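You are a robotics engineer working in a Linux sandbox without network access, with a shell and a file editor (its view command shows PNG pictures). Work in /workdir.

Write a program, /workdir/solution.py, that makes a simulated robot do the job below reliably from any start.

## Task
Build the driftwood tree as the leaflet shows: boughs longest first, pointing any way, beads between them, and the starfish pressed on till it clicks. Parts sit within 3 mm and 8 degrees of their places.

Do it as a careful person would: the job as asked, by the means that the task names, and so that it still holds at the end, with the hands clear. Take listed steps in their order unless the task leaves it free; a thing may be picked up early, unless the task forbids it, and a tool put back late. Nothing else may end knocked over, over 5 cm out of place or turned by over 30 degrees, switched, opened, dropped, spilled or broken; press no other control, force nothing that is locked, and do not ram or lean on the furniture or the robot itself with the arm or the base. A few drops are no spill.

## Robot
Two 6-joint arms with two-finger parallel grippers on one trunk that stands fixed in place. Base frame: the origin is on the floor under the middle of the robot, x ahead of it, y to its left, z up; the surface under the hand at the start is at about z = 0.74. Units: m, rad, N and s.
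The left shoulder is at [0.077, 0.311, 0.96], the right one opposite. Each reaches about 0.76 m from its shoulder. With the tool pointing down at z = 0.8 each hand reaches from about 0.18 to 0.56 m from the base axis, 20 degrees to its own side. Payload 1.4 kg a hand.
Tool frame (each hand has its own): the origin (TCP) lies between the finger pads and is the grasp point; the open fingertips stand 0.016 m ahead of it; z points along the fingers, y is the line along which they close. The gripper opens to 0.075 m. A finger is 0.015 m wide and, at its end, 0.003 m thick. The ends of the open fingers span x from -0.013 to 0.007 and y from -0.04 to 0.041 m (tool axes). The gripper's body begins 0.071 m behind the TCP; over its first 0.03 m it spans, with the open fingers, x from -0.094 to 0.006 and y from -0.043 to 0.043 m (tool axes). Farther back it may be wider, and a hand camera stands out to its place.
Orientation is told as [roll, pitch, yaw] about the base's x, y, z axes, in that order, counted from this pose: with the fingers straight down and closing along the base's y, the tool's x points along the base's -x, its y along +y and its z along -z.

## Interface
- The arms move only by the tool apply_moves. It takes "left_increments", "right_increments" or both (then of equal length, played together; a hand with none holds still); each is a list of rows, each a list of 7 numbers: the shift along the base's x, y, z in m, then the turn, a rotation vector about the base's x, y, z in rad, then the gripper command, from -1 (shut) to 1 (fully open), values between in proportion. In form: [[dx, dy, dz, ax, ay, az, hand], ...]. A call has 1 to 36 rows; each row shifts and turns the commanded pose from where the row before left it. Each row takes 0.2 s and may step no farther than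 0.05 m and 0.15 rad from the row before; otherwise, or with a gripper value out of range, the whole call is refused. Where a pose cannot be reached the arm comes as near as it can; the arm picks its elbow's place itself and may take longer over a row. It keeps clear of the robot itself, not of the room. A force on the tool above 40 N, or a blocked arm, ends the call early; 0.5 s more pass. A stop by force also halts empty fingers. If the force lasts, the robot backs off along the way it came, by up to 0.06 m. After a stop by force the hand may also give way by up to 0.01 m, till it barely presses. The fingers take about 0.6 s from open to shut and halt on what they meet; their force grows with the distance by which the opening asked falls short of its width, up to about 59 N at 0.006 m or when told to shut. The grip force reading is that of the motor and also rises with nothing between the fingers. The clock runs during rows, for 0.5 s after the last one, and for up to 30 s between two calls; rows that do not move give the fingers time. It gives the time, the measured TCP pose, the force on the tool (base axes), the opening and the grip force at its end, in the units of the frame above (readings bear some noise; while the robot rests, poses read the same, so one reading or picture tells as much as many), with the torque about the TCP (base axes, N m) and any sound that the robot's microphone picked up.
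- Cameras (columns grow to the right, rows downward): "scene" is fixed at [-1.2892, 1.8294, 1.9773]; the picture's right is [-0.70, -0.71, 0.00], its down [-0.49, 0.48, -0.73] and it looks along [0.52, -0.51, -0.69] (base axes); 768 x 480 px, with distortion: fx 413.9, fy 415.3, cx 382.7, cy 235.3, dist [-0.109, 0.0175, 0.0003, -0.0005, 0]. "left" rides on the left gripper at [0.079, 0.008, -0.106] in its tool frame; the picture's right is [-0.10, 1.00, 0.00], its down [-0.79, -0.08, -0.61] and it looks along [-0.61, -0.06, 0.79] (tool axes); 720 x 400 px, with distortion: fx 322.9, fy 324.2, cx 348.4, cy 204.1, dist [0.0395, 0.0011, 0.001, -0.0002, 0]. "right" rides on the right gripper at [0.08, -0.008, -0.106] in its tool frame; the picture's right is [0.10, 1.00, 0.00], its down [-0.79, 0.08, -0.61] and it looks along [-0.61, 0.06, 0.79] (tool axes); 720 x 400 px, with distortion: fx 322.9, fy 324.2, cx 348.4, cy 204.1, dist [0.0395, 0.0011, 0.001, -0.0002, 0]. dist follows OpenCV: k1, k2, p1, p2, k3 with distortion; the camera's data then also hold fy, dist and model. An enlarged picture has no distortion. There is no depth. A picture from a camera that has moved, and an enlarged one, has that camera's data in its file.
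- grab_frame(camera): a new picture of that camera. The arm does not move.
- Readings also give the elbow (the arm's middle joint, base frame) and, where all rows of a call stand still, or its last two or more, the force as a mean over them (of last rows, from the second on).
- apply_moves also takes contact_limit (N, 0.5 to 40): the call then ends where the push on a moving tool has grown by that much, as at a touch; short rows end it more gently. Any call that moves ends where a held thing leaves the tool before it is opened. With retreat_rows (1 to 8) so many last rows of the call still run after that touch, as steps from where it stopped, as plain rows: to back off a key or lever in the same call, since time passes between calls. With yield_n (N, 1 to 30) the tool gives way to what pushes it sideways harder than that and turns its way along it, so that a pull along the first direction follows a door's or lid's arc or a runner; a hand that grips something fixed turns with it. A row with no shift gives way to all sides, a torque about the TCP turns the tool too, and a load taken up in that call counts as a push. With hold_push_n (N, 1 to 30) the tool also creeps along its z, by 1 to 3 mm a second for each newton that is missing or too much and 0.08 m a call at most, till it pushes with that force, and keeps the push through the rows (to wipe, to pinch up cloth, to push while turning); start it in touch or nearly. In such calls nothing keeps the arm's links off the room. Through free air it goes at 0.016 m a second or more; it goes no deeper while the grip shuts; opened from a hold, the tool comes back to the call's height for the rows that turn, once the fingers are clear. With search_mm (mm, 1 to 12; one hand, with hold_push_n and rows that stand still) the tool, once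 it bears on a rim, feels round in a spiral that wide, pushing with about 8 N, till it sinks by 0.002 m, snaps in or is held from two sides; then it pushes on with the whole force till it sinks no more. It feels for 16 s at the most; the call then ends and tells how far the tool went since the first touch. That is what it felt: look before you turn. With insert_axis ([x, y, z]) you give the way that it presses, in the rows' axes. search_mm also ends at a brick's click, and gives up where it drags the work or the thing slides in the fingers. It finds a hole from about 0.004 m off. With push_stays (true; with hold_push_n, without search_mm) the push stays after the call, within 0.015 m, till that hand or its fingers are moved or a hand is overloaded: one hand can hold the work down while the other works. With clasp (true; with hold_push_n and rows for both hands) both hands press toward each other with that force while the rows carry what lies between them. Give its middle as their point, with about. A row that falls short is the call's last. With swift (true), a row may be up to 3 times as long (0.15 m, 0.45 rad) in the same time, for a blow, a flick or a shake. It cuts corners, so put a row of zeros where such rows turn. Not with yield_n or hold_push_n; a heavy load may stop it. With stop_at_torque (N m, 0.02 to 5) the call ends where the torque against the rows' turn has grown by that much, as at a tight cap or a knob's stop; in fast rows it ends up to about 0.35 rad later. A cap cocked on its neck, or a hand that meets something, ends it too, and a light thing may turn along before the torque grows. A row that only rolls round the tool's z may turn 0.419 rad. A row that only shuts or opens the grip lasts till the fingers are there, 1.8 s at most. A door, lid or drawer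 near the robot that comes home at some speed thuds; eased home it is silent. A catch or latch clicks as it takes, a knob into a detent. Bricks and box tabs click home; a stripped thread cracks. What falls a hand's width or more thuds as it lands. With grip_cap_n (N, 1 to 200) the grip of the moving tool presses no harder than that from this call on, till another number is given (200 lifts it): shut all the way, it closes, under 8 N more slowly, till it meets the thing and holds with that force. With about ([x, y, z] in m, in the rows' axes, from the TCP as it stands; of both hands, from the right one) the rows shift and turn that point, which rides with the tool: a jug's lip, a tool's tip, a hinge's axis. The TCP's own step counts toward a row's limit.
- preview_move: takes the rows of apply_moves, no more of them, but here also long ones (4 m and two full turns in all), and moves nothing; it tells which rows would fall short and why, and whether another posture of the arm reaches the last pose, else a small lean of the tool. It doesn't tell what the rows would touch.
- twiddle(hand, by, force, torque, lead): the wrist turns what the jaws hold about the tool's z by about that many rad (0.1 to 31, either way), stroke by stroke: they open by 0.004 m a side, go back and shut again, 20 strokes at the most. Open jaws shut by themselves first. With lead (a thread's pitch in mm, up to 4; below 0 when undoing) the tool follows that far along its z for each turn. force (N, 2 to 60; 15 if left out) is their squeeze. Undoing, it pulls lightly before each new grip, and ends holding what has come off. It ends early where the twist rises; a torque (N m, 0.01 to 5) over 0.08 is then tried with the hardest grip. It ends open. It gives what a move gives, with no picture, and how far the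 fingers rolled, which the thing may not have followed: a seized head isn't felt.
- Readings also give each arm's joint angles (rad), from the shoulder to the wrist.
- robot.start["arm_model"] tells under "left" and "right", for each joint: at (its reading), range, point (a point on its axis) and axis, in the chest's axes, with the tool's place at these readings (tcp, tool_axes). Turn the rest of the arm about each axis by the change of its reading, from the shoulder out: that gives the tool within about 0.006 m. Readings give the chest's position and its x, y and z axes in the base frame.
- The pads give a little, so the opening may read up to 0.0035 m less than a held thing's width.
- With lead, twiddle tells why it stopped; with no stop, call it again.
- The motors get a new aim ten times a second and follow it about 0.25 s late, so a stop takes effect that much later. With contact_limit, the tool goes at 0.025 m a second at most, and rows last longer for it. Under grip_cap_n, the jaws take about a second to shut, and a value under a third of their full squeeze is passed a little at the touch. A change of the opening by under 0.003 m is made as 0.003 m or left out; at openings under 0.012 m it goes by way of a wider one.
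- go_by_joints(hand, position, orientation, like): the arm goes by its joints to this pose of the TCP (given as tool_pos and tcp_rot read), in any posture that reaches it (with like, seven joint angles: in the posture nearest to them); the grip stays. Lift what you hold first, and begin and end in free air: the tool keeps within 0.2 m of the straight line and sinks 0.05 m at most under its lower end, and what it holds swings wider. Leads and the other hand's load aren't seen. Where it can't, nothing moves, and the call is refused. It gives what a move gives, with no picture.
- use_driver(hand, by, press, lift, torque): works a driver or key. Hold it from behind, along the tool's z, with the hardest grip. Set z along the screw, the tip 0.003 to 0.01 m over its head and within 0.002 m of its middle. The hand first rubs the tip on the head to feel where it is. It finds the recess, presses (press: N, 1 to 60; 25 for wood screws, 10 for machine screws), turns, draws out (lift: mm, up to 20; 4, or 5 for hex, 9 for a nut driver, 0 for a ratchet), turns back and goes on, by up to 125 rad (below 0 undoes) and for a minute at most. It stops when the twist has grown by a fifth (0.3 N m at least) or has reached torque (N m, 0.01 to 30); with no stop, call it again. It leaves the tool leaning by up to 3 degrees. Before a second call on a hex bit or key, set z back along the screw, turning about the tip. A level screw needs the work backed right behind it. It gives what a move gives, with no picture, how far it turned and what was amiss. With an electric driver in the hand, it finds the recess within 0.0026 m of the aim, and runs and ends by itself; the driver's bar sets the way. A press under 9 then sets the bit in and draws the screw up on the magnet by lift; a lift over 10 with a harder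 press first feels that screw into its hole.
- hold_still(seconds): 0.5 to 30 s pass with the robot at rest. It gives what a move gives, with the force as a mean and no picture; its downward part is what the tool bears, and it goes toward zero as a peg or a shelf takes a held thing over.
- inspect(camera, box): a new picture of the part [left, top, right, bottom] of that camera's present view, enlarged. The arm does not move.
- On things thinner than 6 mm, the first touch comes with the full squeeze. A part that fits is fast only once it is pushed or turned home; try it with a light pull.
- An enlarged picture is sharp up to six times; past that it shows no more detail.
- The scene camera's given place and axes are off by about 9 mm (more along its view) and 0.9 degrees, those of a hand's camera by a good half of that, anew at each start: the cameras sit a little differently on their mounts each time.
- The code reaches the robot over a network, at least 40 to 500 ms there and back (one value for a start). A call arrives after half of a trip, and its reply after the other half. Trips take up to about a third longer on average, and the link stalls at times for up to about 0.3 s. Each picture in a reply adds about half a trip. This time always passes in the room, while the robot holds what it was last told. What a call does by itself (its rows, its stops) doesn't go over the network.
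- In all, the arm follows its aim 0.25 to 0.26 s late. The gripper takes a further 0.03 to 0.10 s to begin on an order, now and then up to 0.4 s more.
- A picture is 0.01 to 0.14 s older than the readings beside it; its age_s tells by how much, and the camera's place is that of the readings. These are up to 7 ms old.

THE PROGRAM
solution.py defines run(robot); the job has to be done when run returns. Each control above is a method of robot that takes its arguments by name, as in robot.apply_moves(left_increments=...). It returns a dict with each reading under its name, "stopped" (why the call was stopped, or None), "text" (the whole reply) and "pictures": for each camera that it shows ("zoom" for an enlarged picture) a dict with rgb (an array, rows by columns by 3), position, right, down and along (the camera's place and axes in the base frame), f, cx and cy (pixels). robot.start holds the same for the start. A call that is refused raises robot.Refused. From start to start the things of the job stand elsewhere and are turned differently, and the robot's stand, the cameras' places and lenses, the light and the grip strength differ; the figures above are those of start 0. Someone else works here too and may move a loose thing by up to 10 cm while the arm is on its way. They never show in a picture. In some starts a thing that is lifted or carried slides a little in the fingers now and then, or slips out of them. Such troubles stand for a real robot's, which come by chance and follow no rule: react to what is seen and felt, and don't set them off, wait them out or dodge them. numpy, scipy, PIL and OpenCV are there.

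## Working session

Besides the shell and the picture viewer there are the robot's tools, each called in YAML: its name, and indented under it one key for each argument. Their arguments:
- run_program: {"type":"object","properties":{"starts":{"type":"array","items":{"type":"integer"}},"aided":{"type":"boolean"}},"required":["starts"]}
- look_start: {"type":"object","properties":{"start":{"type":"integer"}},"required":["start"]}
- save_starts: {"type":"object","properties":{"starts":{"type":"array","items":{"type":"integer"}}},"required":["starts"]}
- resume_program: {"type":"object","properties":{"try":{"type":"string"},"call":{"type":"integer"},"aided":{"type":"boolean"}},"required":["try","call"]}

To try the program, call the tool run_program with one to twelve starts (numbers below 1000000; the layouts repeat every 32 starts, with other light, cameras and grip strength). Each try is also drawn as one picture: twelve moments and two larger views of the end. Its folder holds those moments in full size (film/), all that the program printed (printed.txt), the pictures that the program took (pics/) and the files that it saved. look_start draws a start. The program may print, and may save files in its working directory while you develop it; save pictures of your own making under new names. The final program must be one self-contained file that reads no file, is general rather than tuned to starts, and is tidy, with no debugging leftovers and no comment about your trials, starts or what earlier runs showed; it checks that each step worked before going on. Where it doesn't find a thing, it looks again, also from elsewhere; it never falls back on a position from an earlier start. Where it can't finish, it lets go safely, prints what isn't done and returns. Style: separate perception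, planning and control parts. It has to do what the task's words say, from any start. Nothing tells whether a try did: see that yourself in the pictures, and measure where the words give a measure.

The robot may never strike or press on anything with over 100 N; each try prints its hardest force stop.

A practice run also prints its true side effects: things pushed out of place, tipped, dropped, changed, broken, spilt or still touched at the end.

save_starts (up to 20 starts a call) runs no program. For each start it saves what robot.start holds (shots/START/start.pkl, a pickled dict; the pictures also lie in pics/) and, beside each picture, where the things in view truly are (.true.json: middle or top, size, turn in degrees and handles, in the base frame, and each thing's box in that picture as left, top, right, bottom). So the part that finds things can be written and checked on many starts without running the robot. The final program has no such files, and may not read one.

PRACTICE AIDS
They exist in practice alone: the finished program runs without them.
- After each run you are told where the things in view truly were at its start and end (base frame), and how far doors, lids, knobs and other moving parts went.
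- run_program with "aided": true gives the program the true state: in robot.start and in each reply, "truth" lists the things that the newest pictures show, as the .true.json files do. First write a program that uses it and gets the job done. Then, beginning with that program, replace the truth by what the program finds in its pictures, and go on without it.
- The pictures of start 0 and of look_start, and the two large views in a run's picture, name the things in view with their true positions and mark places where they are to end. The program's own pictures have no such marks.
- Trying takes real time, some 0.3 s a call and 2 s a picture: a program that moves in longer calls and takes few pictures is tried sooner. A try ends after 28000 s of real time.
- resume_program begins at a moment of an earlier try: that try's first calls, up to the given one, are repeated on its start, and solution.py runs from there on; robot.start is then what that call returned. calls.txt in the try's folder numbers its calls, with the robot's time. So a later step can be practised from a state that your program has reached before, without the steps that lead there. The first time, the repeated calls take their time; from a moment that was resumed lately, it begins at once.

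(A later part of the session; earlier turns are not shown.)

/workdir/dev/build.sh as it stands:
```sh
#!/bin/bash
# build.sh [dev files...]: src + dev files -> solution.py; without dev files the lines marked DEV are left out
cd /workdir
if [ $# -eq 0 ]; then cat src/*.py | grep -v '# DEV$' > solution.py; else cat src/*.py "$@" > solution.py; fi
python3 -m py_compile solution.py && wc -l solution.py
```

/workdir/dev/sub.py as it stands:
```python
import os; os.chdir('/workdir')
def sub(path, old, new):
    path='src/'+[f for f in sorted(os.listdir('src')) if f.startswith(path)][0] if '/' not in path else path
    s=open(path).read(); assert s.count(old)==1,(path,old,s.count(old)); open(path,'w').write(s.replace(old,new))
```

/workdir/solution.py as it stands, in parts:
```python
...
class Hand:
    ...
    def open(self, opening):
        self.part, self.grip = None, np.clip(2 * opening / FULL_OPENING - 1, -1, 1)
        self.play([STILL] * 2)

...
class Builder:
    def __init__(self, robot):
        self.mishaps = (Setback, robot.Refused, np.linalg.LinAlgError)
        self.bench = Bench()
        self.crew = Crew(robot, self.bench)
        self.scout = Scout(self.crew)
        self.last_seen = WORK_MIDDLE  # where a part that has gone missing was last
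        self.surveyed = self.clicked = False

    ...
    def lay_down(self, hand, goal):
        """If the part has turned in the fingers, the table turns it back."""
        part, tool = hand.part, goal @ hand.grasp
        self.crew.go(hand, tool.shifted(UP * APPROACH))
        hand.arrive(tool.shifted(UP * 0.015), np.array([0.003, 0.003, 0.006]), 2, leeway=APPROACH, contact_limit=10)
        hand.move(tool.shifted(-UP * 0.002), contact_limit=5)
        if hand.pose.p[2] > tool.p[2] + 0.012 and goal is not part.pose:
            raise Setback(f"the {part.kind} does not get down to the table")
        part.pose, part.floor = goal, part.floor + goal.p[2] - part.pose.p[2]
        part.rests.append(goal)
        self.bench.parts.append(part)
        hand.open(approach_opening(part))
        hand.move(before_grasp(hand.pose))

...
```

run_program:
  starts: [110,96,98,99,101,102,104,105,106,108]
  aided: true

```text
start 110: the program ran to its end; ended at 1991 s after 625 calls; force stops 0; side effects: none; picture: runs/053_start110/film.png
truly, at the start (base frame, m): driftwood bough middle [0.425, -0.135, 0.755], turned -4.0 degrees; teal glass bead middle [0.407, 0.375, 0.754], turned -83.0 degrees; driftwood bough middle [0.392, 0.548, 0.755], turned 5.0 degrees; teal glass bead middle [0.356, -0.07, 0.754], turned -96.0 degrees; driftwood bough middle [0.432, 0.436, 0.755], turned 8.0 degrees; teal glass bead middle [0.309, 0.48, 0.754], turned -83.0 degrees; driftwood bough middle [0.473, -0.024, 0.755], turned -4.0 degrees; green glass bead middle [0.352, -0.011, 0.754], turned -96.0 degrees; driftwood bough middle [0.476, -0.082, 0.755], turned -8.0 degrees; green glass bead middle [0.312, 0.422, 0.754], turned -83.0 degrees; driftwood bough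 middle [0.453, 0.497, 0.755], turned 8.0 degrees; white glass bead middle [0.364, 0.486, 0.754], turned -83.0 degrees; driftwood bough middle [0.505, 0.031, 0.755], turned -4.0 degrees; white glass bead middle [0.353, 0.384, 0.754], turned 106.0 degrees; driftwood bough middle [0.483, 0.383, 0.755], turned 5.0 degrees; starfish topper middle [0.327, 0.051, 0.755], turned -135.0 degrees
truly, at the end (base frame, m): driftwood bough middle [0.409, 0.195, 0.777], turned -14.0 degrees; teal glass bead middle [0.409, 0.195, 0.841], turned -112.0 degrees; driftwood bough middle [0.408, 0.194, 0.803], turned -16.0 degrees; teal glass bead middle [0.407, 0.195, 0.79], turned -57.0 degrees; driftwood bough middle [0.409, 0.195, 0.829], turned -18.0 degrees; teal glass bead middle [0.409, 0.195, 0.816], turned -140.0 degrees; driftwood bough middle [0.409, 0.195, 0.854], turned -19.0 degrees; green glass bead middle [0.408, 0.195, 0.867], turned -64.0 degrees; driftwood bough middle [0.409, 0.196, 0.88], turned -21.0 degrees; green glass bead middle [0.409, 0.195, 0.893], turned -173.0 degrees; driftwood bough middle [0.408, 0.194, 0.906], turned -16.0 degrees; white glass bead middle [0.408, 0.195, 0.945], turned -130.0 degrees; driftwood bough middle [0.409, 0.195, 0.932], turned -15.0 degrees; white glass bead middle [0.408, 0.194, 0.919], turned 73.0 degrees; driftwood bough middle [0.408, 0.194, 0.958], turned -14.0 degrees; starfish topper middle [0.408, 0.194, 1.003], turned 69.0 degrees
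With 4 parts on the rod: the left hand was stopped on its way.
The tree is built, and the starfish has clicked home.

start 96: the program ran to its end; ended at 1718 s after 596 calls; force stops 0; side effects: none; picture: runs/053_start96/film.png
truly, at the start (base frame, m): driftwood bough middle [0.532, -0.185, 0.755], turned 5.0 degrees; teal glass bead middle [0.513, 0.291, 0.754], turned -92.0 degrees; driftwood bough middle [0.524, 0.464, 0.755], turned -4.0 degrees; teal glass bead middle [0.454, -0.132, 0.754], turned -87.0 degrees; driftwood bough middle [0.547, 0.348, 0.755], turned -1.0 degrees; teal glass bead middle [0.432, 0.41, 0.754], turned -92.0 degrees; driftwood bough middle [0.562, -0.068, 0.755], turned 5.0 degrees; green glass bead middle [0.441, -0.075, 0.754], turned -87.0 degrees; driftwood bough middle [0.574, -0.125, 0.755], turned 1.0 degrees; green glass bead middle [0.426, 0.352, 0.754], turned -92.0 degrees; driftwood bough middle [0.577, 0.404, 0.755], turned -1.0 degrees; white glass bead middle [0.487, 0.408, 0.754], turned -92.0 degrees; driftwood bough middle [0.585, -0.009, 0.755], turned 5.0 degrees; white glass bead middle [0.459, 0.289, 0.754], turned -12.0 degrees; driftwood bough middle [0.59, 0.288, 0.755], turned -4.0 degrees; starfish topper middle [0.43, -0.014, 0.756], turned -100.0 degrees
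truly, at the end (base frame, m): driftwood bough middle [0.507, 0.146, 0.777], turned 47.0 degrees; driftwood bough middle [0.508, 0.144, 0.803], turned -19.0 degrees; driftwood bough middle [0.508, 0.145, 0.829], turned -20.0 degrees; teal glass bead middle [0.509, 0.145, 0.79], turned -132.0 degrees; driftwood bough middle [0.508, 0.145, 0.854], turned -23.0 degrees; driftwood bough middle [0.509, 0.145, 0.88], turned -20.0 degrees; green glass bead middle [0.508, 0.145, 0.867], turned -120.0 degrees; driftwood bough middle [0.508, 0.144, 0.906], turned -18.0 degrees; white glass bead middle [0.508, 0.145, 0.945], turned -133.0 degrees; driftwood bough middle [0.508, 0.145, 0.932], turned -18.0 degrees; driftwood bough middle [0.508, 0.145, 0.958], turned -18.0 degrees; starfish topper middle [0.508, 0.144, 1.003], turned 77.0 degrees; left driftwood board middle [0.522, 0.377, 0.744], turned -92.0 degrees; stone tree stand middle [0.508, 0.145, 0.862], turned -90.0 degrees
The tree is built, and the starfish has clicked home.

start 98: the program ran to its end; ended at 1875 s after 640 calls; force stops 0; side effects: none; picture: runs/053_start98/film.png
truly, at the start (base frame, m): driftwood bough middle [0.505, -0.323, 0.755], turned -9.0 degrees; teal glass bead middle [0.523, 0.151, 0.754], turned -84.0 degrees; driftwood bough middle [0.51, 0.324, 0.755], turned 4.0 degrees; teal glass bead middle [0.442, -0.252, 0.754], turned -101.0 degrees; driftwood bough middle [0.549, 0.212, 0.755], turned 7.0 degrees; teal glass bead middle [0.426, 0.258, 0.754], turned -84.0 degrees; driftwood bough middle [0.562, -0.217, 0.755], turned -9.0 degrees; green glass bead middle [0.444, -0.193, 0.754], turned -101.0 degrees; driftwood bough middle [0.56, -0.275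, 0.755], turned -13.0 degrees; green glass bead middle [0.428, 0.2, 0.754], turned -84.0 degrees; driftwood bough middle [0.571, 0.272, 0.755], turned 7.0 degrees; white glass bead middle [0.481, 0.263, 0.754], turned -84.0 degrees; driftwood bough middle [0.599, -0.165, 0.755], turned -9.0 degrees; white glass bead middle [0.458, 0.144, 0.754], turned -84.0 degrees; driftwood bough middle [0.599, 0.158, 0.755], turned 4.0 degrees; starfish topper middle [0.433, -0.137, 0.756], turned -172.0 degrees
truly, at the end (base frame, m): driftwood bough middle [0.508, -0.004, 0.777], turned 35.0 degrees; teal glass bead middle [0.507, -0.005, 0.816], turned -102.0 degrees; driftwood bough middle [0.508, -0.005, 0.803], turned -34.0 degrees; teal glass bead middle [0.508, -0.006, 0.841], turned -76.0 degrees; driftwood bough middle [0.509, -0.005, 0.829], turned -36.0 degrees; teal glass bead middle [0.508, -0.004, 0.79], turned -110.0 degrees; driftwood bough middle [0.508, -0.005, 0.854], turned 30.0 degrees; green glass bead middle [0.508, -0.005, 0.893], turned -127.0 degrees; driftwood bough middle [0.507, -0.004, 0.88], turned 33.0 degrees; green glass bead middle [0.508, -0.005, 0.867], turned -103.0 degrees; driftwood bough middle [0.508, -0.006, 0.906], turned -33.0 degrees; white glass bead middle [0.508, -0.004, 0.945], turned -110.0 degrees; driftwood bough middle [0.508, -0.005, 0.932], turned 37.0 degrees; white glass bead middle [0.508, -0.005, 0.919], turned -102.0 degrees; driftwood bough middle [0.508, -0.005, 0.958], turned -41.0 degrees; starfish topper middle [0.508, -0.006, 1.003], turned 116.0 degrees
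With 15 parts on the rod: the star is not where it was.
With 15 parts on the rod: the star has slipped out of the right hand.
With 15 parts on the rod: the fingers have no good grip on the star.
The tree is built, and the starfish has clicked home.

start 99: the program ran to its end; ended at 1704 s after 561 calls; force stops 0; side effects: none; picture: runs/053_start99/film.png
truly, at the start (base frame, m): driftwood bough middle [0.498, -0.188, 0.755], turned 3.0 degrees; teal glass bead middle [0.432, 0.313, 0.754], turned -111.0 degrees; driftwood bough middle [0.499, 0.474, 0.755], turned -23.0 degrees; teal glass bead middle [0.423, -0.131, 0.754], turned -89.0 degrees; driftwood bough middle [0.483, 0.356, 0.755], turned -20.0 degrees; teal glass bead middle [0.394, 0.452, 0.754], turned -111.0 degrees; driftwood bough middle [0.533, -0.072, 0.755], turned 3.0 degrees; green glass bead middle [0.412, -0.073, 0.754], turned -89.0 degrees; driftwood bough middle [0.543, -0.129, 0.755], turned -1.0 degrees; green glass bead middle [0.37, 0.399, 0.754], turned -111.0 degrees; driftwood bough middle [0.529, 0.4, 0.755], turned -20.0 degrees; white glass bead middle [0.445, 0.432, 0.754], turned -111.0 degrees; driftwood bough middle [0.558, -0.013, 0.755], turned 3.0 degrees; white glass bead middle [0.371, 0.336, 0.754], turned -111.0 degrees; driftwood bough middle [0.504, 0.285, 0.755], turned -23.0 degrees; starfish topper middle [0.357, 0.01, 0.748], turned -165.0 degrees
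truly, at the end (base frame, m): driftwood bough middle [0.457, 0.145, 0.777], turned 51.0 degrees; teal glass bead middle [0.458, 0.145, 0.816], turned -134.0 degrees; driftwood bough middle [0.458, 0.145, 0.803], turned -21.0 degrees; teal glass bead middle [0.459, 0.145, 0.841], turned -60.0 degrees; driftwood bough middle [0.458, 0.144, 0.829], turned -23.0 degrees; teal glass bead middle [0.458, 0.145, 0.79], turned -157.0 degrees; driftwood bough middle [0.458, 0.145, 0.854], turned -25.0 degrees; green glass bead middle [0.458, 0.146, 0.893], turned -63.0 degrees; driftwood bough middle [0.459, 0.146, 0.88], turned -23.0 degrees; green glass bead middle [0.459, 0.145, 0.867], turned -150.0 degrees; driftwood bough middle [0.459, 0.145, 0.906], turned -20.0 degrees; white glass bead middle [0.458, 0.146, 0.945], turned -152.0 degrees; driftwood bough middle [0.459, 0.145, 0.932], turned -19.0 degrees; white glass bead middle [0.458, 0.144, 0.919], turned -138.0 degrees; driftwood bough middle [0.458, 0.145, 0.958], turned -21.0 degrees; starfish topper middle [0.459, 0.145, 1.003], turned 158.0 degrees
The tree is built, and the starfish has clicked home.

start 101: the program ran to its end; ended at 1582 s after 563 calls; force stops 0; side effects: none; picture: runs/053_start101/film.png
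truly, at the start (base frame, m): driftwood bough middle [0.547, -0.327, 0.755], turned 5.0 degrees; teal glass bead middle [0.504, 0.201, 0.754], turned -91.0 degrees; driftwood bough middle [0.511, 0.375, 0.755], turned -3.0 degrees; teal glass bead middle [0.468, -0.274, 0.754], turned -87.0 degrees; driftwood bough middle [0.537, 0.259, 0.755], turned 0.0 degrees; teal glass bead middle [0.421, 0.318, 0.754], turned -91.0 degrees; driftwood bough middle [0.576, -0.21, 0.755], turned 5.0 degrees; green glass bead middle [0.455, -0.217, 0.754], turned -87.0 degrees; driftwood bough middle [0.588, -0.267, 0.755], turned 1.0 degrees; green glass bead middle [0.416, 0.26, 0.754], turned -91.0 degrees; driftwood bough middle [0.566, 0.316, 0.755], turned 0.0 degrees; white glass bead middle [0.476, 0.318, 0.754], turned -91.0 degrees; driftwood bough middle [0.601, -0.134, 0.755], turned 16.0 degrees; white glass bead middle [0.458, 0.195, 0.754], turned -157.0 degrees; driftwood bough middle [0.581, 0.2, 0.755], turned -3.0 degrees; starfish topper middle [0.429, -0.081, 0.748], turned 98.0 degrees
truly, at the end (base frame, m): driftwood bough middle [0.507, 0.046, 0.777], turned 40.0 degrees; teal glass bead middle [0.508, 0.046, 0.816], turned -106.0 degrees; driftwood bough middle [0.508, 0.044, 0.803], turned -29.0 degrees; teal glass bead middle [0.508, 0.045, 0.841], turned -45.0 degrees; driftwood bough middle [0.508, 0.045, 0.829], turned -31.0 degrees; teal glass bead middle [0.508, 0.044, 0.79], turned -123.0 degrees; driftwood bough middle [0.508, 0.045, 0.854], turned 34.0 degrees; green glass bead middle [0.507, 0.045, 0.893], turned -62.0 degrees; driftwood bough middle [0.507, 0.045, 0.88], turned 40.0 degrees; green glass bead middle [0.508, 0.044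, 0.867], turned -113.0 degrees; driftwood bough middle [0.508, 0.045, 0.906], turned -28.0 degrees; white glass bead middle [0.508, 0.045, 0.945], turned -123.0 degrees; driftwood bough middle [0.508, 0.045, 0.932], turned 40.0 degrees; white glass bead middle [0.508, 0.045, 0.919], turned -173.0 degrees; driftwood bough middle [0.508, 0.044, 0.958], turned -28.0 degrees; starfish topper middle [0.508, 0.045, 1.003], turned 124.0 degrees
With 5 parts on the rod: the teal is not where it was.
The tree is built, and the starfish has clicked home.

start 102: the program ran to its end; ended at 1789 s after 590 calls; force stops 0; side effects: none; picture: runs/053_start102/film.png
truly, at the start (base frame, m): driftwood bough middle [0.517, -0.191, 0.755], turned 4.0 degrees; teal glass bead middle [0.497, 0.297, 0.754], turned -93.0 degrees; driftwood bough middle [0.51, 0.47, 0.755], turned -5.0 degrees; teal glass bead middle [0.44, -0.136, 0.754], turned -88.0 degrees; driftwood bough middle [0.532, 0.353, 0.755], turned -2.0 degrees; teal glass bead middle [0.418, 0.417, 0.754], turned -93.0 degrees; driftwood bough middle [0.549, -0.074, 0.755], turned 4.0 degrees; green glass bead middle [0.428, -0.079, 0.754], turned -88.0 degrees; driftwood bough middle [0.56, -0.131, 0.755], turned 0.0 degrees; green glass bead middle [0.411, 0.359, 0.754], turned -93.0 degrees; driftwood bough middle [0.563, 0.41, 0.755], turned -2.0 degrees; white glass bead middle [0.473, 0.414, 0.754], turned -93.0 degrees; driftwood bough middle [0.572, -0.015, 0.755], turned 4.0 degrees; white glass bead middle [0.421, 0.285, 0.754], turned 5.0 degrees; driftwood bough middle [0.574, 0.293, 0.755], turned -5.0 degrees; starfish topper middle [0.383, -0.03, 0.751], turned 22.0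 degrees
truly, at the end (base frame, m): driftwood bough middle [0.507, 0.146, 0.777], turned 46.0 degrees; teal glass bead middle [0.507, 0.145, 0.816], turned -112.0 degrees; driftwood bough middle [0.507, 0.145, 0.803], turned -17.0 degrees; teal glass bead middle [0.508, 0.145, 0.841], turned -57.0 degrees; driftwood bough middle [0.508, 0.145, 0.829], turned -20.0 degrees; teal glass bead middle [0.507, 0.145, 0.79], turned -131.0 degrees; driftwood bough middle [0.508, 0.145, 0.854], turned -22.0 degrees; green glass bead middle [0.508, 0.145, 0.893], turned -62.0 degrees; driftwood bough middle [0.508, 0.146, 0.88], turned -19.0 degrees; green glass bead middle [0.508, 0.145, 0.867], turned -121.0 degrees; driftwood bough middle [0.508, 0.145, 0.906], turned -18.0 degrees; white glass bead middle [0.508, 0.145, 0.945], turned -131.0 degrees; driftwood bough middle [0.508, 0.145, 0.932], turned -19.0 degrees; white glass bead middle [0.508, 0.146, 0.919], turned -12.0 degrees; driftwood bough middle [0.508, 0.144, 0.958], turned -18.0 degrees; starfish topper middle [0.508, 0.144, 1.003], turned 81.0 degrees
The tree is built, and the starfish has clicked home.

start 104: the program ran to its end; ended at 1528 s after 547 calls; force stops 0; side effects: none; picture: runs/053_start104/film.png
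truly, at the start (base frame, m): driftwood bough middle [0.468, -0.297, 0.755], turned 1.0 degrees; teal glass bead middle [0.436, 0.223, 0.754], turned -94.0 degrees; driftwood bough middle [0.454, 0.396, 0.755], turned -6.0 degrees; teal glass bead middle [0.394, -0.239, 0.754], turned -91.0 degrees; driftwood bough middle [0.472, 0.279, 0.755], turned -3.0 degrees; teal glass bead middle [0.36, 0.345, 0.754], turned -94.0 degrees; driftwood bough middle [0.506, -0.182, 0.755], turned 1.0 degrees; green glass bead middle [0.385, -0.18, 0.754], turned -91.0 degrees; driftwood bough middle [0.514, -0.24, 0.755], turned -3.0 degrees; green glass bead middle [0.351, 0.287, 0.754], turned -94.0 degrees; driftwood bough middle [0.504, 0.334, 0.755], turned -3.0 degrees; white glass bead middle [0.414, 0.341, 0.754], turned -94.0 degrees; driftwood bough middle [0.533, -0.124, 0.755], turned 1.0 degrees; white glass bead middle [0.371, 0.228, 0.754], turned -94.0 degrees; driftwood bough middle [0.512, 0.217, 0.755], turned -6.0 degrees; starfish topper middle [0.446, -0.106, 0.756], turned 109.0 degrees
truly, at the end (base frame, m): driftwood bough middle [0.458, 0.045, 0.777], turned 44.0 degrees; teal glass bead middle [0.458, 0.045, 0.841], turned -115.0 degrees; driftwood bough middle [0.457, 0.044, 0.803], turned -33.0 degrees; teal glass bead middle [0.457, 0.045, 0.79], turned -61.0 degrees; driftwood bough middle [0.459, 0.045, 0.829], turned -36.0 degrees; teal glass bead middle [0.459, 0.045, 0.816], turned -139.0 degrees; driftwood bough middle [0.458, 0.045, 0.854], turned 39.0 degrees; green glass bead middle [0.458, 0.046, 0.867], turned -71.0 degrees; driftwood bough middle [0.457, 0.046, 0.88], turned 41.0 degrees; green glass bead middle [0.458, 0.044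, 0.893], turned -126.0 degrees; driftwood bough middle [0.458, 0.044, 0.906], turned -32.0 degrees; white glass bead middle [0.458, 0.045, 0.945], turned -136.0 degrees; driftwood bough middle [0.458, 0.045, 0.932], turned 43.0 degrees; white glass bead middle [0.458, 0.045, 0.919], turned -112.0 degrees; driftwood bough middle [0.458, 0.044, 0.958], turned -34.0 degrees; starfish topper middle [0.458, 0.045, 1.003], turned 129.0 degrees
The tree is built, and the starfish has clicked home.

start 105: the program ran to its end; ended at 1534 s after 544 calls; force stops 0; side effects: none; picture: runs/053_start105/film.png
truly, at the start (base frame, m): driftwood bough middle [0.484, -0.138, 0.755], turned 6.0 degrees; teal glass bead middle [0.434, 0.362, 0.754], turned -98.0 degrees; driftwood bough middle [0.463, 0.533, 0.755], turned -10.0 degrees; teal glass bead middle [0.405, -0.072, 0.754], turned 3.0 degrees; driftwood bough middle [0.473, 0.415, 0.755], turned -7.0 degrees; teal glass bead middle [0.366, 0.489, 0.754], turned -98.0 degrees; driftwood bough middle [0.512, -0.021, 0.755], turned 6.0 degrees; green glass bead middle [0.391, -0.029, 0.754], turned -86.0 degrees; driftwood bough middle [0.525, -0.077, 0.755], turned 2.0 degrees; green glass bead middle [0.354, 0.432, 0.754], turned -98.0 degrees; driftwood bough middle [0.509, 0.468, 0.755], turned -7.0 degrees; white glass bead middle [0.42, 0.481, 0.754], turned -98.0 degrees; driftwood bough middle [0.534, 0.039, 0.755], turned 6.0 degrees; white glass bead middle [0.36, 0.367, 0.754], turned -136.0 degrees; driftwood bough middle [0.507, 0.332, 0.755], turned -169.0 degrees; starfish topper middle [0.331, 0.064, 0.748], turned -52.0 degrees
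truly, at the end (base frame, m): driftwood bough middle [0.459, 0.195, 0.777], turned -12.0 degrees; teal glass bead middle [0.459, 0.195, 0.816], turned -125.0 degrees; driftwood bough middle [0.458, 0.194, 0.803], turned -14.0 degrees; teal glass bead middle [0.458, 0.195, 0.841], turned 44.0 degrees; driftwood bough middle [0.458, 0.195, 0.829], turned -16.0 degrees; teal glass bead middle [0.458, 0.194, 0.79], turned -143.0 degrees; driftwood bough middle [0.458, 0.195, 0.854], turned -17.0 degrees; green glass bead middle [0.457, 0.195, 0.867], turned -56.0 degrees; driftwood bough middle [0.458, 0.196, 0.88], turned -14.0 degrees; green glass bead middle [0.458, 0.194, 0.893], turned -135.0 degrees; driftwood bough middle [0.458, 0.195, 0.906], turned -13.0 degrees; white glass bead middle [0.458, 0.195, 0.945], turned -136.0 degrees; driftwood bough middle [0.458, 0.196, 0.932], turned -10.0 degrees; white glass bead middle [0.458, 0.196, 0.919], turned -164.0 degrees; driftwood bough middle [0.458, 0.195, 0.958], turned 170.0 degrees; starfish topper middle [0.458, 0.194, 1.003], turned 66.0 degrees
With 1 parts on the rod: the teal is not where it was.
The tree is built, and the starfish has clicked home.

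start 106: the program ran to its end; ended at 1693 s after 574 calls; force stops 0; side effects: none; picture: runs/053_start106/film.png
truly, at the start (base frame, m): driftwood bough middle [0.531, -0.202, 0.755], turned 4.0 degrees; teal glass bead middle [0.514, 0.305, 0.754], turned -89.0 degrees; driftwood bough middle [0.517, 0.479, 0.755], turned -1.0 degrees; teal glass bead middle [0.454, -0.147, 0.754], turned -88.0 degrees; driftwood bough middle [0.545, 0.364, 0.755], turned 2.0 degrees; teal glass bead middle [0.427, 0.42, 0.754], turned -89.0 degrees; driftwood bough middle [0.563, -0.085, 0.755], turned 4.0 degrees; green glass bead middle [0.442, -0.089, 0.754], turned -88.0 degrees; driftwood bough middle [0.574, -0.142, 0.755], turned 0.0 degrees; driftwood bough middle [0.572, 0.422, 0.755], turned 2.0 degrees; white glass bead middle [0.482, 0.421, 0.754], turned -89.0 degrees; driftwood bough middle [0.587, -0.026, 0.755], turned 4.0 degrees; white glass bead middle [0.449, 0.305, 0.754], turned -89.0 degrees; driftwood bough middle [0.591, 0.306, 0.755], turned -1.0 degrees; starfish topper middle [0.431, -0.029, 0.756], turned 25.0 degrees; right driftwood board middle [0.528, -0.115, 0.744], turned -88.0 degrees
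truly, at the end (base frame, m): driftwood bough middle [0.507, 0.146, 0.777], turned 46.0 degrees; driftwood bough middle [0.508, 0.145, 0.803], turned -18.0 degrees; driftwood bough middle [0.508, 0.145, 0.829], turned -21.0 degrees; teal glass bead middle [0.508, 0.145, 0.79], turned -130.0 degrees; driftwood bough middle [0.508, 0.145, 0.854], turned -22.0 degrees; driftwood bough middle [0.508, 0.146, 0.88], turned -19.0 degrees; driftwood bough middle [0.508, 0.145, 0.906], turned -19.0 degrees; white glass bead middle [0.508, 0.144, 0.945], turned -129.0 degrees; driftwood bough middle [0.509, 0.145, 0.932], turned -16.0 degrees; white glass bead middle [0.508, 0.145, 0.919], turned -109.0 degrees; driftwood bough middle [0.507, 0.144, 0.958], turned -19.0 degrees; starfish topper middle [0.508, 0.145, 1.003], turned 142.0 degrees; left driftwood board middle [0.518, 0.392, 0.744], turned -89.0 degrees; stone tree stand middle [0.508, 0.145, 0.862], turned -90.0 degrees
The tree is built, and the starfish has clicked home.

start 108: the program ran to its end; ended at 1755 s after 624 calls; force stops 0; side effects: none; picture: runs/053_start108/film.png
truly, at the start (base frame, m): driftwood bough middle [0.51, -0.239, 0.755], turned 0.0 degrees; teal glass bead middle [0.483, 0.266, 0.754], turned -100.0 degrees; driftwood bough middle [0.518, 0.436, 0.755], turned -12.0 degrees; teal glass bead middle [0.45, -0.184, 0.754], turned -148.0 degrees; driftwood bough middle [0.525, 0.317, 0.755], turned -9.0 degrees; teal glass bead middle [0.419, 0.394, 0.754], turned -100.0 degrees; driftwood bough middle [0.55, -0.126, 0.755], turned 0.0 degrees; green glass bead middle [0.436, -0.13, 0.754], turned 48.0 degrees; driftwood bough middle [0.557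, -0.183, 0.755], turned -4.0 degrees; green glass bead middle [0.405, 0.338, 0.754], turned -100.0 degrees; driftwood bough middle [0.562, 0.37, 0.755], turned -9.0 degrees; white glass bead middle [0.473, 0.385, 0.754], turned -100.0 degrees; driftwood bough middle [0.579, -0.069, 0.755], turned 0.0 degrees; white glass bead middle [0.409, 0.262, 0.754], turned -67.0 degrees; driftwood bough middle [0.559, 0.252, 0.755], turned -12.0 degrees; starfish topper middle [0.408, -0.064, 0.756], turned -3.0 degrees
truly, at the end (base frame, m): driftwood bough middle [0.508, 0.096, 0.777], turned 44.0 degrees; teal glass bead middle [0.509, 0.095, 0.816], turned -121.0 degrees; driftwood bough middle [0.508, 0.094, 0.803], turned -24.0 degrees; teal glass bead middle [0.508, 0.095, 0.841], turned -121.0 degrees; driftwood bough middle [0.508, 0.095, 0.829], turned -26.0 degrees; teal glass bead middle [0.508, 0.095, 0.79], turned -138.0 degrees; driftwood bough middle [0.508, 0.095, 0.854], turned 38.0 degrees; green glass bead middle [0.507, 0.095, 0.893], turned 72.0 degrees; driftwood bough middle [0.508, 0.096, 0.88], turned 40.0 degrees; green glass bead middle [0.508, 0.095, 0.867], turned -131.0 degrees; driftwood bough middle [0.508, 0.095, 0.906], turned -23.0 degrees; white glass bead middle [0.508, 0.094, 0.945], turned -138.0 degrees; driftwood bough middle [0.508, 0.095, 0.932], turned -21.0 degrees; white glass bead middle [0.508, 0.095, 0.919], turned -88.0 degrees; driftwood bough middle [0.508, 0.094, 0.958], turned -26.0 degrees; starfish topper middle [0.508, 0.094, 1.003], turned 61.0 degrees
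With 4 parts on the rod: the bough is not where it was.
The tree is built, and the starfish has clicked home.
```

```bash
cd /workdir; cp solution.py dev/sol_053.py; grep -B7 -A6 "SETBACK" runs/053_start110/log.txt | cut -c1-215; echo; grep -B4 "SETBACK" runs/053_start98/log.txt | cut -c1-200;  grep "plan 15" runs/053_start98/log.txt
```

```text
[203]  mv l 36 _send/_travel/reach d [ 92.1 285.6 -82.1] p [0.4283, 0.4305, 0.8371] F [0.4, -0.5, -0.5] w 0.0442 0.1
[204]  pic 64 l look_at/look_down_on/take
[205]  mv l 13 _send/_travel/reach d [-58.1   2.4  -9.7] p [0.3712, 0.4321, 0.8251] F [1.0, 0.0, -0.5] w 0.0442 0.0
[206]  pic 65 l take/carry_out/step
[207]  mv l 11 _send/arrive d [ 14.5   2.9 -35.7] p [0.3831, 0.4366, 0.7903] F [-0.9, 0.6, 0.4] w 0.0442 0.0
[208]  mv l 4 _send/arrive d [ 2.3 -1.5 -0. ] p [0.385, 0.4339, 0.7892] F [-0.9, 0.4, -0.9] w 0.0442 0.1
[209]  mv l 9 _send/arrive d [  0.4   1.3 -22.1] p [0.3888, 0.4355, 0.7817] F [-0.1, 0.6, -0.6] w 0.0442 0.0 stopped in row 5 (left hand): the force on the tool changed by as much as was asked; the commanded pose no
[209] SETBACK the left hand was stopped on its way
[210]  mv l 14 _send/free_hands d [-0.1 -0.3 60.3] p [0.3869, 0.4346, 0.8395] F [-0.1, 0.7, -0.2] w 0.0442 0.0
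[211]  mv l 13 _send/_travel/reach d [43.2 -3.4 -4.4] p [0.4308, 0.4314, 0.8389] F [-1.0, -0.4, -0.3] w 0.0442 0.0
[212]  pic 66 l look_at/look_down_on/_place_hole
[213]  mv l 14 _send/_travel/reach d [-30.7   7.6  -9.6] p [0.3998, 0.439, 0.8277] F [0.7, 0.0, 0.2] w 0.0442 0.1
[214]  pic 67 l look_at/look_down_on/_place_hole
[215]  mv l 17 _send/_travel/reach d [-128.9  -50.2  202.4] p [0.2705, 0.3889, 1.0284] F [0.4, -0.1, -0.8] w 0.0442 0.1

[514]  mv l 25 _send/_travel/reach d [-162.4  398.7  -13. ] p [0.2691, 0.38, 1.0256] F [0.2, -0.8, 0.5] w 0.0439 0.0
[515]  mv r 23 _send/_travel/reach d [ 164.7  225.7 -183. ] p [0.43, -0.1582, 0.842] F [-0.5, -0.8, 0.0] w 0.0619 0.0
[516]  pic 134 r look_at/look_down_on/take
[516]   refit 0.64 miss 5.5
[516] SETBACK the star is not where it was
--
[532]  mv r 2 _send/close_on/take/carry_out d [0. 0. 0.] p [0.4365, -0.161, 0.7652] F [-0.4, -0.6, -0.1] w 0.0421 14.2
[533]  mv r 14 _send/take d [-0.1 -0.4 59.7] p [0.4338, -0.1621, 0.8203] F [0.2, -0.4, 0.2] w 0.0421 14.5
[534]  mv r 36 _send/_travel/reach d [-141.3   86.9   -3.6] p [0.3834, -0.156, 0.8381] F [-1.9, -0.8, -0.4] w 0.0252 0.0 stopped in row 12 (right hand): the held thing left the tool; the commanded pos
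[535]  mv r 3 _send/_travel/reach d [0. 0. 0.] p [0.3837, -0.1563, 0.8382] F [2.0, 0.7, 0.2] w 0.0 25.6
[535] SETBACK the star has slipped out of the right hand
--
[571]  mv r 3 _send/arrive d [-1.   0.3  0. ] p [0.3553, -0.229, 0.7668] F [-0.9, -1.4, 0.9] w 0.0619 0.1
[572]  mv r 4 _send/arrive d [ 1.2  0.2 -0. ] p [0.3562, -0.2287, 0.7665] F [-0.5, 0.2, 0.8] w 0.0619 0.1
[573]  mv r 2 _send/close_on/take/carry_out d [0. 0. 0.] p [0.3563, -0.2285, 0.7668] F [0.5, 0.6, 0.4] w 0.0289 13.2
[574]  mv r 2 _send/open/take/carry_out d [0. 0. 0.] p [0.3563, -0.2285, 0.7668] F [0.0, -0.2, -0.7] w 0.0619 0.1
[574] SETBACK the fingers have no good grip on the star
[512] plan 15 star 0.030 [ 0.4413 -0.1339  0.7528] right False [ 0.0062  0.     -0.0299]
[522] plan 15 star 0.030 [ 0.4409 -0.1323  0.7538] right False [ 0.0062  0.     -0.0299]
[563] plan 15 star 0.030 [ 0.3449 -0.2201  0.7493] right False [ 0.0153  0.0002 -0.024 ]
[581] plan 15 star 0.030 [ 0.346  -0.2164  0.748 ] right False [ 0.007  0.    -0.024]
[603] plan 15 star 0.030 [ 0.3251 -0.0718  0.7476] right True [ 0.0104 -0.0002 -0.028 ]
```

```bash
cd /workdir; python3 - <<'E'
exec(open('/workdir/dev/sub.py').read())
sub('i_',"        self.mishaps = (Setback, robot.Refused, np.linalg.LinAlgError)\n","        self.mishaps = (Setback, robot.Refused, ValueError, IndexError)  # the last two, of a picture that shows nothing usable\n")
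sub('i_','''        """If the part has turned in the fingers, the table turns it back."""
''','''        """Lays the held part down as it was grasped. If it has turned in the fingers since, the table turns it back."""
''')
E
dev/build.sh; python3 -c "
import numpy as np; print(issubclass(np.linalg.LinAlgError,ValueError))
import solution; print(solution.run)"; grep -n "DEV\|truth\|pickle\|[^a-zA-Z_.]L(" solution.py; cp solution.py dev/sol_final_a.py
```

```text
2207 solution.py
True
<function run at 0x7f771819b1a0>
```

run_program:
  starts: [20,21,22,23,24,25]
  aided: false

```text
start 20: the program ran to its end; ended at 2104 s after 698 calls; force stops 0; side effects: none; picture: runs/054_start20/film.png
truly, at the start (base frame, m): driftwood bough middle [0.568, -0.291, 0.755], turned 0.0 degrees; teal glass bead middle [0.554, 0.206, 0.754], turned -90.0 degrees; driftwood bough middle [0.558, 0.38, 0.755], turned -2.0 degrees; teal glass bead middle [0.495, -0.231, 0.754], turned -92.0 degrees; driftwood bough middle [0.586, 0.265, 0.755], turned 1.0 degrees; teal glass bead middle [0.468, 0.322, 0.754], turned -90.0 degrees; driftwood bough middle [0.608, -0.177, 0.755], turned 0.0 degrees; green glass bead middle [0.487, -0.172, 0.754], turned -92.0 degrees; driftwood bough middle [0.615, -0.234, 0.755], turned -4.0 degrees; green glass bead middle [0.465, 0.264, 0.754], turned -90.0 degrees; driftwood bough middle [0.613, 0.323, 0.755], turned 1.0 degrees; white glass bead middle [0.523, 0.322, 0.754], turned -90.0 degrees; driftwood bough middle [0.636, -0.12, 0.755], turned 0.0 degrees; white glass bead middle [0.489, 0.206, 0.754], turned -90.0 degrees; driftwood bough middle [0.631, 0.207, 0.755], turned -2.0 degrees; starfish topper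 middle [0.422, -0.085, 0.748], turned -54.0 degrees
truly, at the end (base frame, m): driftwood bough middle [0.558, 0.045, 0.777], turned 37.0 degrees; teal glass bead middle [0.558, 0.044, 0.816], turned -104.0 degrees; driftwood bough middle [0.558, 0.044, 0.803], turned -26.0 degrees; teal glass bead middle [0.558, 0.045, 0.841], turned -79.0 degrees; driftwood bough middle [0.558, 0.045, 0.829], turned -29.0 degrees; teal glass bead middle [0.558, 0.045, 0.79], turned -120.0 degrees; driftwood bough middle [0.558, 0.045, 0.854], turned 29.0 degrees; green glass bead middle [0.558, 0.044, 0.867], turned -61.0 degrees; driftwood bough middle [0.557, 0.045, 0.88], turned 33.0 degrees; green glass bead middle [0.558, 0.045, 0.893], turned -111.0 degrees; driftwood bough middle [0.558, 0.045, 0.906], turned -27.0 degrees; white glass bead middle [0.558, 0.044, 0.945], turned -120.0 degrees; driftwood bough middle [0.558, 0.045, 0.932], turned -25.0 degrees; white glass bead middle [0.558, 0.045, 0.919], turned -104.0 degrees; driftwood bough middle [0.558, 0.045, 0.958], turned -27.0 degrees; starfish topper middle [0.558, 0.044, 1.003], turned 64.0 degrees
With 0 parts on the rod: the bough's hole and the rod are not to be seen together.
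With 6 parts on the rod: the bough has slipped out of the right hand.
The tree is built, and the starfish has clicked home.

start 21: the program ran to its end; ended at 1631 s after 557 calls; force stops 0; side effects: none; picture: runs/054_start21/film.png
truly, at the start (base frame, m): driftwood bough middle [0.48, -0.302, 0.755], turned 0.0 degrees; teal glass bead middle [0.437, 0.215, 0.754], turned -102.0 degrees; driftwood bough middle [0.449, 0.387, 0.755], turned 1.0 degrees; teal glass bead middle [0.421, -0.242, 0.754], turned -63.0 degrees; driftwood bough middle [0.483, 0.273, 0.755], turned 4.0 degrees; teal glass bead middle [0.363, 0.324, 0.754], turned -87.0 degrees; driftwood bough middle [0.52, -0.188, 0.755], turned 0.0 degrees; green glass bead middle [0.399, -0.183, 0.754], turned -92.0 degrees; driftwood bough middle [0.527, -0.246, 0.755], turned -4.0 degrees; green glass bead middle [0.362, 0.266, 0.754], turned -87.0 degrees; driftwood bough middle [0.508, 0.332, 0.755], turned 4.0 degrees; white glass bead middle [0.418, 0.327, 0.754], turned -87.0 degrees; driftwood bough middle [0.548, -0.131, 0.755], turned 0.0 degrees; white glass bead middle [0.389, 0.21, 0.754], turned -87.0 degrees; driftwood bough middle [0.531, 0.217, 0.755], turned 1.0 degrees; starfish topper middle [0.397, -0.116, 0.756], turned 58.0 degrees
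truly, at the end (base frame, m): driftwood bough middle [0.457, 0.046, 0.777], turned 42.0 degrees; teal glass bead middle [0.459, 0.045, 0.816], turned -121.0 degrees; driftwood bough middle [0.457, 0.045, 0.803], turned -32.0 degrees; teal glass bead middle [0.458, 0.044, 0.841], turned -29.0 degrees; driftwood bough middle [0.458, 0.045, 0.829], turned -34.0 degrees; teal glass bead middle [0.457, 0.045, 0.79], turned -124.0 degrees; driftwood bough middle [0.458, 0.045, 0.854], turned 37.0 degrees; green glass bead middle [0.458, 0.045, 0.867], turned -112.0 degrees; driftwood bough middle [0.458, 0.045, 0.906], turned -31.0 degrees; white glass bead middle [0.458, 0.045, 0.945], turned -124.0 degrees; driftwood bough middle [0.458, 0.044, 0.932], turned 45.0 degrees; white glass bead middle [0.458, 0.045, 0.919], turned -102.0 degrees; driftwood bough middle [0.458, 0.045, 0.958], turned -41.0 degrees; starfish topper middle [0.458, 0.044, 1.003], turned 113.0 degrees; left driftwood board middle [0.454, 0.3, 0.744], turned -87.0 degrees; right driftwood board middle [0.484, -0.214, 0.744], turned -93.0 degrees
The tree is built, and the starfish has clicked home.

start 22: the program ran to its end; ended at 1710 s after 558 calls; force stops 0; side effects: none; picture: runs/054_start22/film.png
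truly, at the start (base frame, m): driftwood bough middle [0.491, -0.289, 0.755], turned -2.0 degrees; teal glass bead middle [0.444, 0.224, 0.754], turned -89.0 degrees; driftwood bough middle [0.448, 0.398, 0.755], turned -1.0 degrees; teal glass bead middle [0.405, -0.219, 0.754], turned 179.0 degrees; driftwood bough middle [0.476, 0.283, 0.755], turned 2.0 degrees; teal glass bead middle [0.358, 0.339, 0.754], turned -89.0 degrees; driftwood bough middle [0.536, -0.177, 0.755], turned -2.0 degrees; green glass bead middle [0.415, -0.168, 0.754], turned -94.0 degrees; driftwood bough middle [0.54, -0.235, 0.755], turned -6.0 degrees; green glass bead middle [0.355, 0.281, 0.754], turned -89.0 degrees; driftwood bough middle [0.503, 0.341, 0.755], turned 2.0 degrees; white glass bead middle [0.413, 0.34, 0.754], turned -89.0 degrees; driftwood bough middle [0.566, -0.121, 0.755], turned -2.0 degrees; white glass bead middle [0.379, 0.224, 0.754], turned -89.0 degrees; driftwood bough middle [0.521, 0.225, 0.755], turned -1.0 degrees; starfish topper middle [0.429, -0.108, 0.756], turned 45.0 degrees
truly, at the end (base frame, m): driftwood bough middle [0.457, 0.045, 0.777], turned 42.0 degrees; teal glass bead middle [0.458, 0.044, 0.816], turned -108.0 degrees; driftwood bough middle [0.457, 0.044, 0.803], turned -32.0 degrees; teal glass bead middle [0.457, 0.045, 0.841], turned -156.0 degrees; driftwood bough middle [0.458, 0.045, 0.829], turned -34.0 degrees; teal glass bead middle [0.458, 0.045, 0.79], turned -129.0 degrees; driftwood bough middle [0.458, 0.045, 0.854], turned 37.0 degrees; driftwood bough middle [0.457, 0.045, 0.88], turned 42.0 degrees; green glass bead middle [0.458, 0.045, 0.867], turned -103.0 degrees; driftwood bough middle [0.458, 0.044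, 0.906], turned -31.0 degrees; white glass bead middle [0.458, 0.045, 0.945], turned -130.0 degrees; driftwood bough middle [0.458, 0.045, 0.932], turned 43.0 degrees; white glass bead middle [0.458, 0.044, 0.919], turned -105.0 degrees; driftwood bough middle [0.458, 0.045, 0.958], turned -32.0 degrees; starfish topper middle [0.458, 0.044, 1.003], turned 117.0 degrees; left driftwood board middle [0.449, 0.311, 0.744], turned -90.0 degrees
The tree is built, and the starfish has clicked home.

start 23: the program ran to its end; ended at 2030 s after 707 calls; force stops 0; side effects: none; picture: runs/054_start23/film.png
truly, at the start (base frame, m): driftwood bough middle [0.488, -0.224, 0.755], turned 4.0 degrees; teal glass bead middle [0.451, 0.265, 0.754], turned -94.0 degrees; driftwood bough middle [0.469, 0.438, 0.755], turned -6.0 degrees; teal glass bead middle [0.411, -0.169, 0.754], turned -88.0 degrees; driftwood bough middle [0.487, 0.32, 0.755], turned -3.0 degrees; teal glass bead middle [0.375, 0.387, 0.754], turned -94.0 degrees; driftwood bough middle [0.519, -0.107, 0.755], turned 4.0 degrees; green glass bead middle [0.398, -0.112, 0.754], turned -88.0 degrees; driftwood bough middle [0.531, -0.164, 0.755], turned 0.0 degrees; green glass bead middle [0.367, 0.329, 0.754], turned -94.0 degrees; driftwood bough middle [0.519, 0.376, 0.755], turned -3.0 degrees; white glass bead middle [0.414, 0.388, 0.754], turned 3.0 degrees; driftwood bough middle [0.543, -0.048, 0.755], turned 4.0 degrees; white glass bead middle [0.386, 0.27, 0.754], turned -94.0 degrees; driftwood bough middle [0.528, 0.259, 0.755], turned -6.0 degrees; starfish topper middle [0.41, -0.042, 0.756], turned -137.0 degrees
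truly, at the end (base frame, m): driftwood bough middle [0.458, 0.095, 0.777], turned 49.0 degrees; teal glass bead middle [0.458, 0.095, 0.816], turned -117.0 degrees; driftwood bough middle [0.458, 0.095, 0.803], turned -27.0 degrees; teal glass bead middle [0.458, 0.096, 0.841], turned -65.0 degrees; driftwood bough middle [0.458, 0.095, 0.829], turned -28.0 degrees; teal glass bead middle [0.458, 0.095, 0.79], turned -139.0 degrees; driftwood bough middle [0.458, 0.094, 0.854], turned -31.0 degrees; green glass bead middle [0.458, 0.096, 0.893], turned -71.0 degrees; driftwood bough middle [0.457, 0.096, 0.88], turned 49.0 degrees; green glass bead middle [0.458, 0.095, 0.867], turned -129.0 degrees; driftwood bough middle [0.458, 0.094, 0.906], turned -26.0 degrees; white glass bead middle [0.458, 0.095, 0.945], turned -42.0 degrees; white glass bead middle [0.458, 0.095, 0.919], turned -113.0 degrees; driftwood bough middle [0.458, 0.094, 0.958], turned -27.0 degrees; starfish topper middle [0.458, 0.094, 1.003], turned 59.0 degrees; left driftwood board middle [0.462, 0.35, 0.744], turned -94.0 degrees
With 15 parts on the rod: the star does not get down to the table.
With 15 parts on the rod: the star is not where it was.
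With 15 parts on the rod: the star does not get down to the table.
With 15 parts on the rod: the star does not get down to the table.
With 15 parts on the rod: the star does not get down to the table.
The tree is built, and the starfish has clicked home.

start 24: the program ran to its end; ended at 1569 s after 561 calls; force stops 0; side effects: none; picture: runs/054_start24/film.png
truly, at the start (base frame, m): driftwood bough middle [0.492, -0.312, 0.755], turned 13.0 degrees; teal glass bead middle [0.464, 0.217, 0.754], turned -87.0 degrees; driftwood bough middle [0.46, 0.391, 0.755], turned 1.0 degrees; teal glass bead middle [0.392, -0.267, 0.754], turned 122.0 degrees; driftwood bough middle [0.493, 0.277, 0.755], turned 4.0 degrees; teal glass bead middle [0.373, 0.329, 0.754], turned -87.0 degrees; driftwood bough middle [0.506, -0.192, 0.755], turned 13.0 degrees; green glass bead middle [0.387, -0.214, 0.754], turned -79.0 degrees; driftwood bough middle [0.526, -0.246, 0.755], turned 9.0 degrees; green glass bead middle [0.358, 0.273, 0.754], turned 103.0 degrees; driftwood bough middle [0.518, 0.336, 0.755], turned 4.0 degrees; white glass bead middle [0.428, 0.332, 0.754], turned -87.0 degrees; driftwood bough middle [0.521, -0.13, 0.755], turned 13.0 degrees; white glass bead middle [0.399, 0.214, 0.754], turned -87.0 degrees; driftwood bough middle [0.541, 0.221, 0.755], turned 1.0 degrees; starfish topper middle [0.298, -0.1, 0.748], turned -173.0 degrees
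truly, at the end (base frame, m): driftwood bough middle [0.457, 0.045, 0.777], turned 44.0 degrees; teal glass bead middle [0.458, 0.044, 0.816], turned -105.0 degrees; driftwood bough middle [0.458, 0.044, 0.803], turned -32.0 degrees; teal glass bead middle [0.458, 0.045, 0.841], turned 156.0 degrees; driftwood bough middle [0.458, 0.045, 0.829], turned -35.0 degrees; teal glass bead middle [0.458, 0.044, 0.79], turned -126.0 degrees; driftwood bough middle [0.457, 0.045, 0.854], turned 38.0 degrees; driftwood bough middle [0.457, 0.046, 0.88], turned 43.0 degrees; green glass bead middle [0.458, 0.045, 0.867], turned 76.0 degrees; driftwood bough middle [0.457, 0.045, 0.906], turned -32.0 degrees; white glass bead middle [0.457, 0.045, 0.945], turned -125.0 degrees; driftwood bough middle [0.458, 0.045, 0.932], turned 44.0 degrees; white glass bead middle [0.458, 0.045, 0.919], turned -103.0 degrees; driftwood bough middle [0.457, 0.045, 0.958], turned -32.0 degrees; starfish topper middle [0.458, 0.045, 1.003], turned 131.0 degrees; left driftwood board middle [0.464, 0.304, 0.744], turned -87.0 degrees
The tree is built, and the starfish has clicked home.

start 25: the program ran to its end; ended at 1844 s after 595 calls; force stops 0; side effects: none; picture: runs/054_start25/film.png
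truly, at the start (base frame, m): driftwood bough middle [0.497, -0.29, 0.755], turned 5.0 degrees; teal glass bead middle [0.445, 0.222, 0.754], turned -92.0 degrees; driftwood bough middle [0.457, 0.396, 0.755], turned -4.0 degrees; teal glass bead middle [0.419, -0.237, 0.754], turned -87.0 degrees; driftwood bough middle [0.479, 0.279, 0.755], turned -1.0 degrees; teal glass bead middle [0.364, 0.342, 0.754], turned -92.0 degrees; driftwood bough middle [0.527, -0.173, 0.755], turned 5.0 degrees; green glass bead middle [0.406, -0.179, 0.754], turned -87.0 degrees; driftwood bough middle [0.539, -0.23, 0.755], turned 1.0 degrees; green glass bead middle [0.358, 0.284, 0.754], turned -92.0 degrees; driftwood bough middle [0.509, 0.336, 0.755], turned -1.0 degrees; white glass bead middle [0.419, 0.339, 0.754], turned -92.0 degrees; driftwood bough middle [0.55, -0.114, 0.755], turned 5.0 degrees; white glass bead middle [0.38, 0.225, 0.754], turned -92.0 degrees; driftwood bough middle [0.522, 0.219, 0.755], turned -4.0 degrees; starfish topper middle [0.45, -0.092, 0.755], turned 148.0 degrees
truly, at the end (base frame, m): driftwood bough middle [0.457, 0.045, 0.777], turned 44.0 degrees; teal glass bead middle [0.458, 0.045, 0.816], turned -113.0 degrees; driftwood bough middle [0.458, 0.045, 0.803], turned -33.0 degrees; teal glass bead middle [0.457, 0.045, 0.841], turned -57.0 degrees; driftwood bough middle [0.458, 0.045, 0.829], turned -34.0 degrees; teal glass bead middle [0.458, 0.046, 0.79], turned -136.0 degrees; driftwood bough middle [0.458, 0.045, 0.854], turned 39.0 degrees; driftwood bough middle [0.457, 0.046, 0.88], turned 43.0 degrees; green glass bead middle [0.458, 0.046, 0.867], turned -122.0 degrees; driftwood bough middle [0.459, 0.045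, 0.906], turned -33.0 degrees; white glass bead middle [0.458, 0.045, 0.919], turned -133.0 degrees; driftwood bough middle [0.458, 0.045, 0.932], turned 44.0 degrees; white glass bead middle [0.458, 0.046, 0.945], turned -111.0 degrees; driftwood bough middle [0.458, 0.045, 0.958], turned -30.0 degrees; starfish topper middle [0.458, 0.045, 1.003], turned 134.0 degrees; left driftwood board middle [0.453, 0.309, 0.744], turned -92.0 degrees
The tree is built, and the starfish has clicked home.
```

```bash
cd /workdir; cmp solution.py dev/sol_final_a.py; ls runs/054_start23; sed -n 520,560p runs/054_start23/calls.txt | cut -c1-260; ls runs/054_start23/pics | tail -50 | tr '\n' ' '
```

```text
calls.txt
film
film.png
pics
printed.txt
solution.py
520 1491.6 s apply_moves
521 1491.8 s inspect
522 1493.8 s apply_moves
523 1494.0 s inspect
524 1501.4 s apply_moves
525 1501.5 s inspect
526 1505.5 s apply_moves
527 1511.3 s apply_moves
528 1514.0 s apply_moves
529 1515.3 s apply_moves
530 1518.6 s apply_moves
531 1522.3 s apply_moves
532 1522.5 s inspect
533 1524.1 s apply_moves
534 1528.5 s apply_moves
535 1528.7 s inspect
536 1531.1 s apply_moves
537 1531.3 s inspect
538 1534.4 s apply_moves
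539 1537.1 s apply_moves
540 1538.6 s apply_moves
541 1540.9 s apply_moves
542 1544.4 s apply_moves
543 1551.0 s apply_moves
544 1554.3 s apply_moves
545 1556.2 s apply_moves
546 1557.5 s apply_moves
547 1565.6 s apply_moves
548 1566.7 s apply_moves
549 1570.0 s apply_moves
550 1572.3 s apply_moves
551 1573.6 s apply_moves
552 1577.1 s apply_moves
553 1585.3 s apply_moves
554 1590.5 s apply_moves
555 1590.6 s inspect
556 1594.3 s apply_moves
557 1594.5 s inspect
558 1598.7 s apply_moves
559 1598.9 s inspect
560 1601.6 s apply_moves
632_zoom.json 632_zoom.png 648_zoom.json 648_zoom.png 650_zoom.json 650_zoom.png 652_zoom.json 652_zoom.png 655_zoom.json 655_zoom.png 657_zoom.json 657_zoom.png 675_zoom.json 675_zoom.png 677_zoom.json 677_zoom.png 679_zoom.json 679_zoom.png 682_zoom.json 682_zoom.png 684_zoom.json 684_zoom.png 703_zoom.json 703_zoom.png 705_zoom.json 705_zoom.png 707_zoom.json 707_zoom.png 710_zoom.json 710_zoom.png 712_zoom.json 712_zoom.png 728_zoom.json 728_zoom.png 730_zoom.json 730_zoom.png 732_zoom.json 732_zoom.png 735_zoom.json 735_zoom.png 737_zoom.json 737_zoom.png 748_zoom.json 748_zoom.png 750_zoom.json 750_zoom.png 752_zoom.json 752_zoom.png 758_zoom.json 758_zoom.png 
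```

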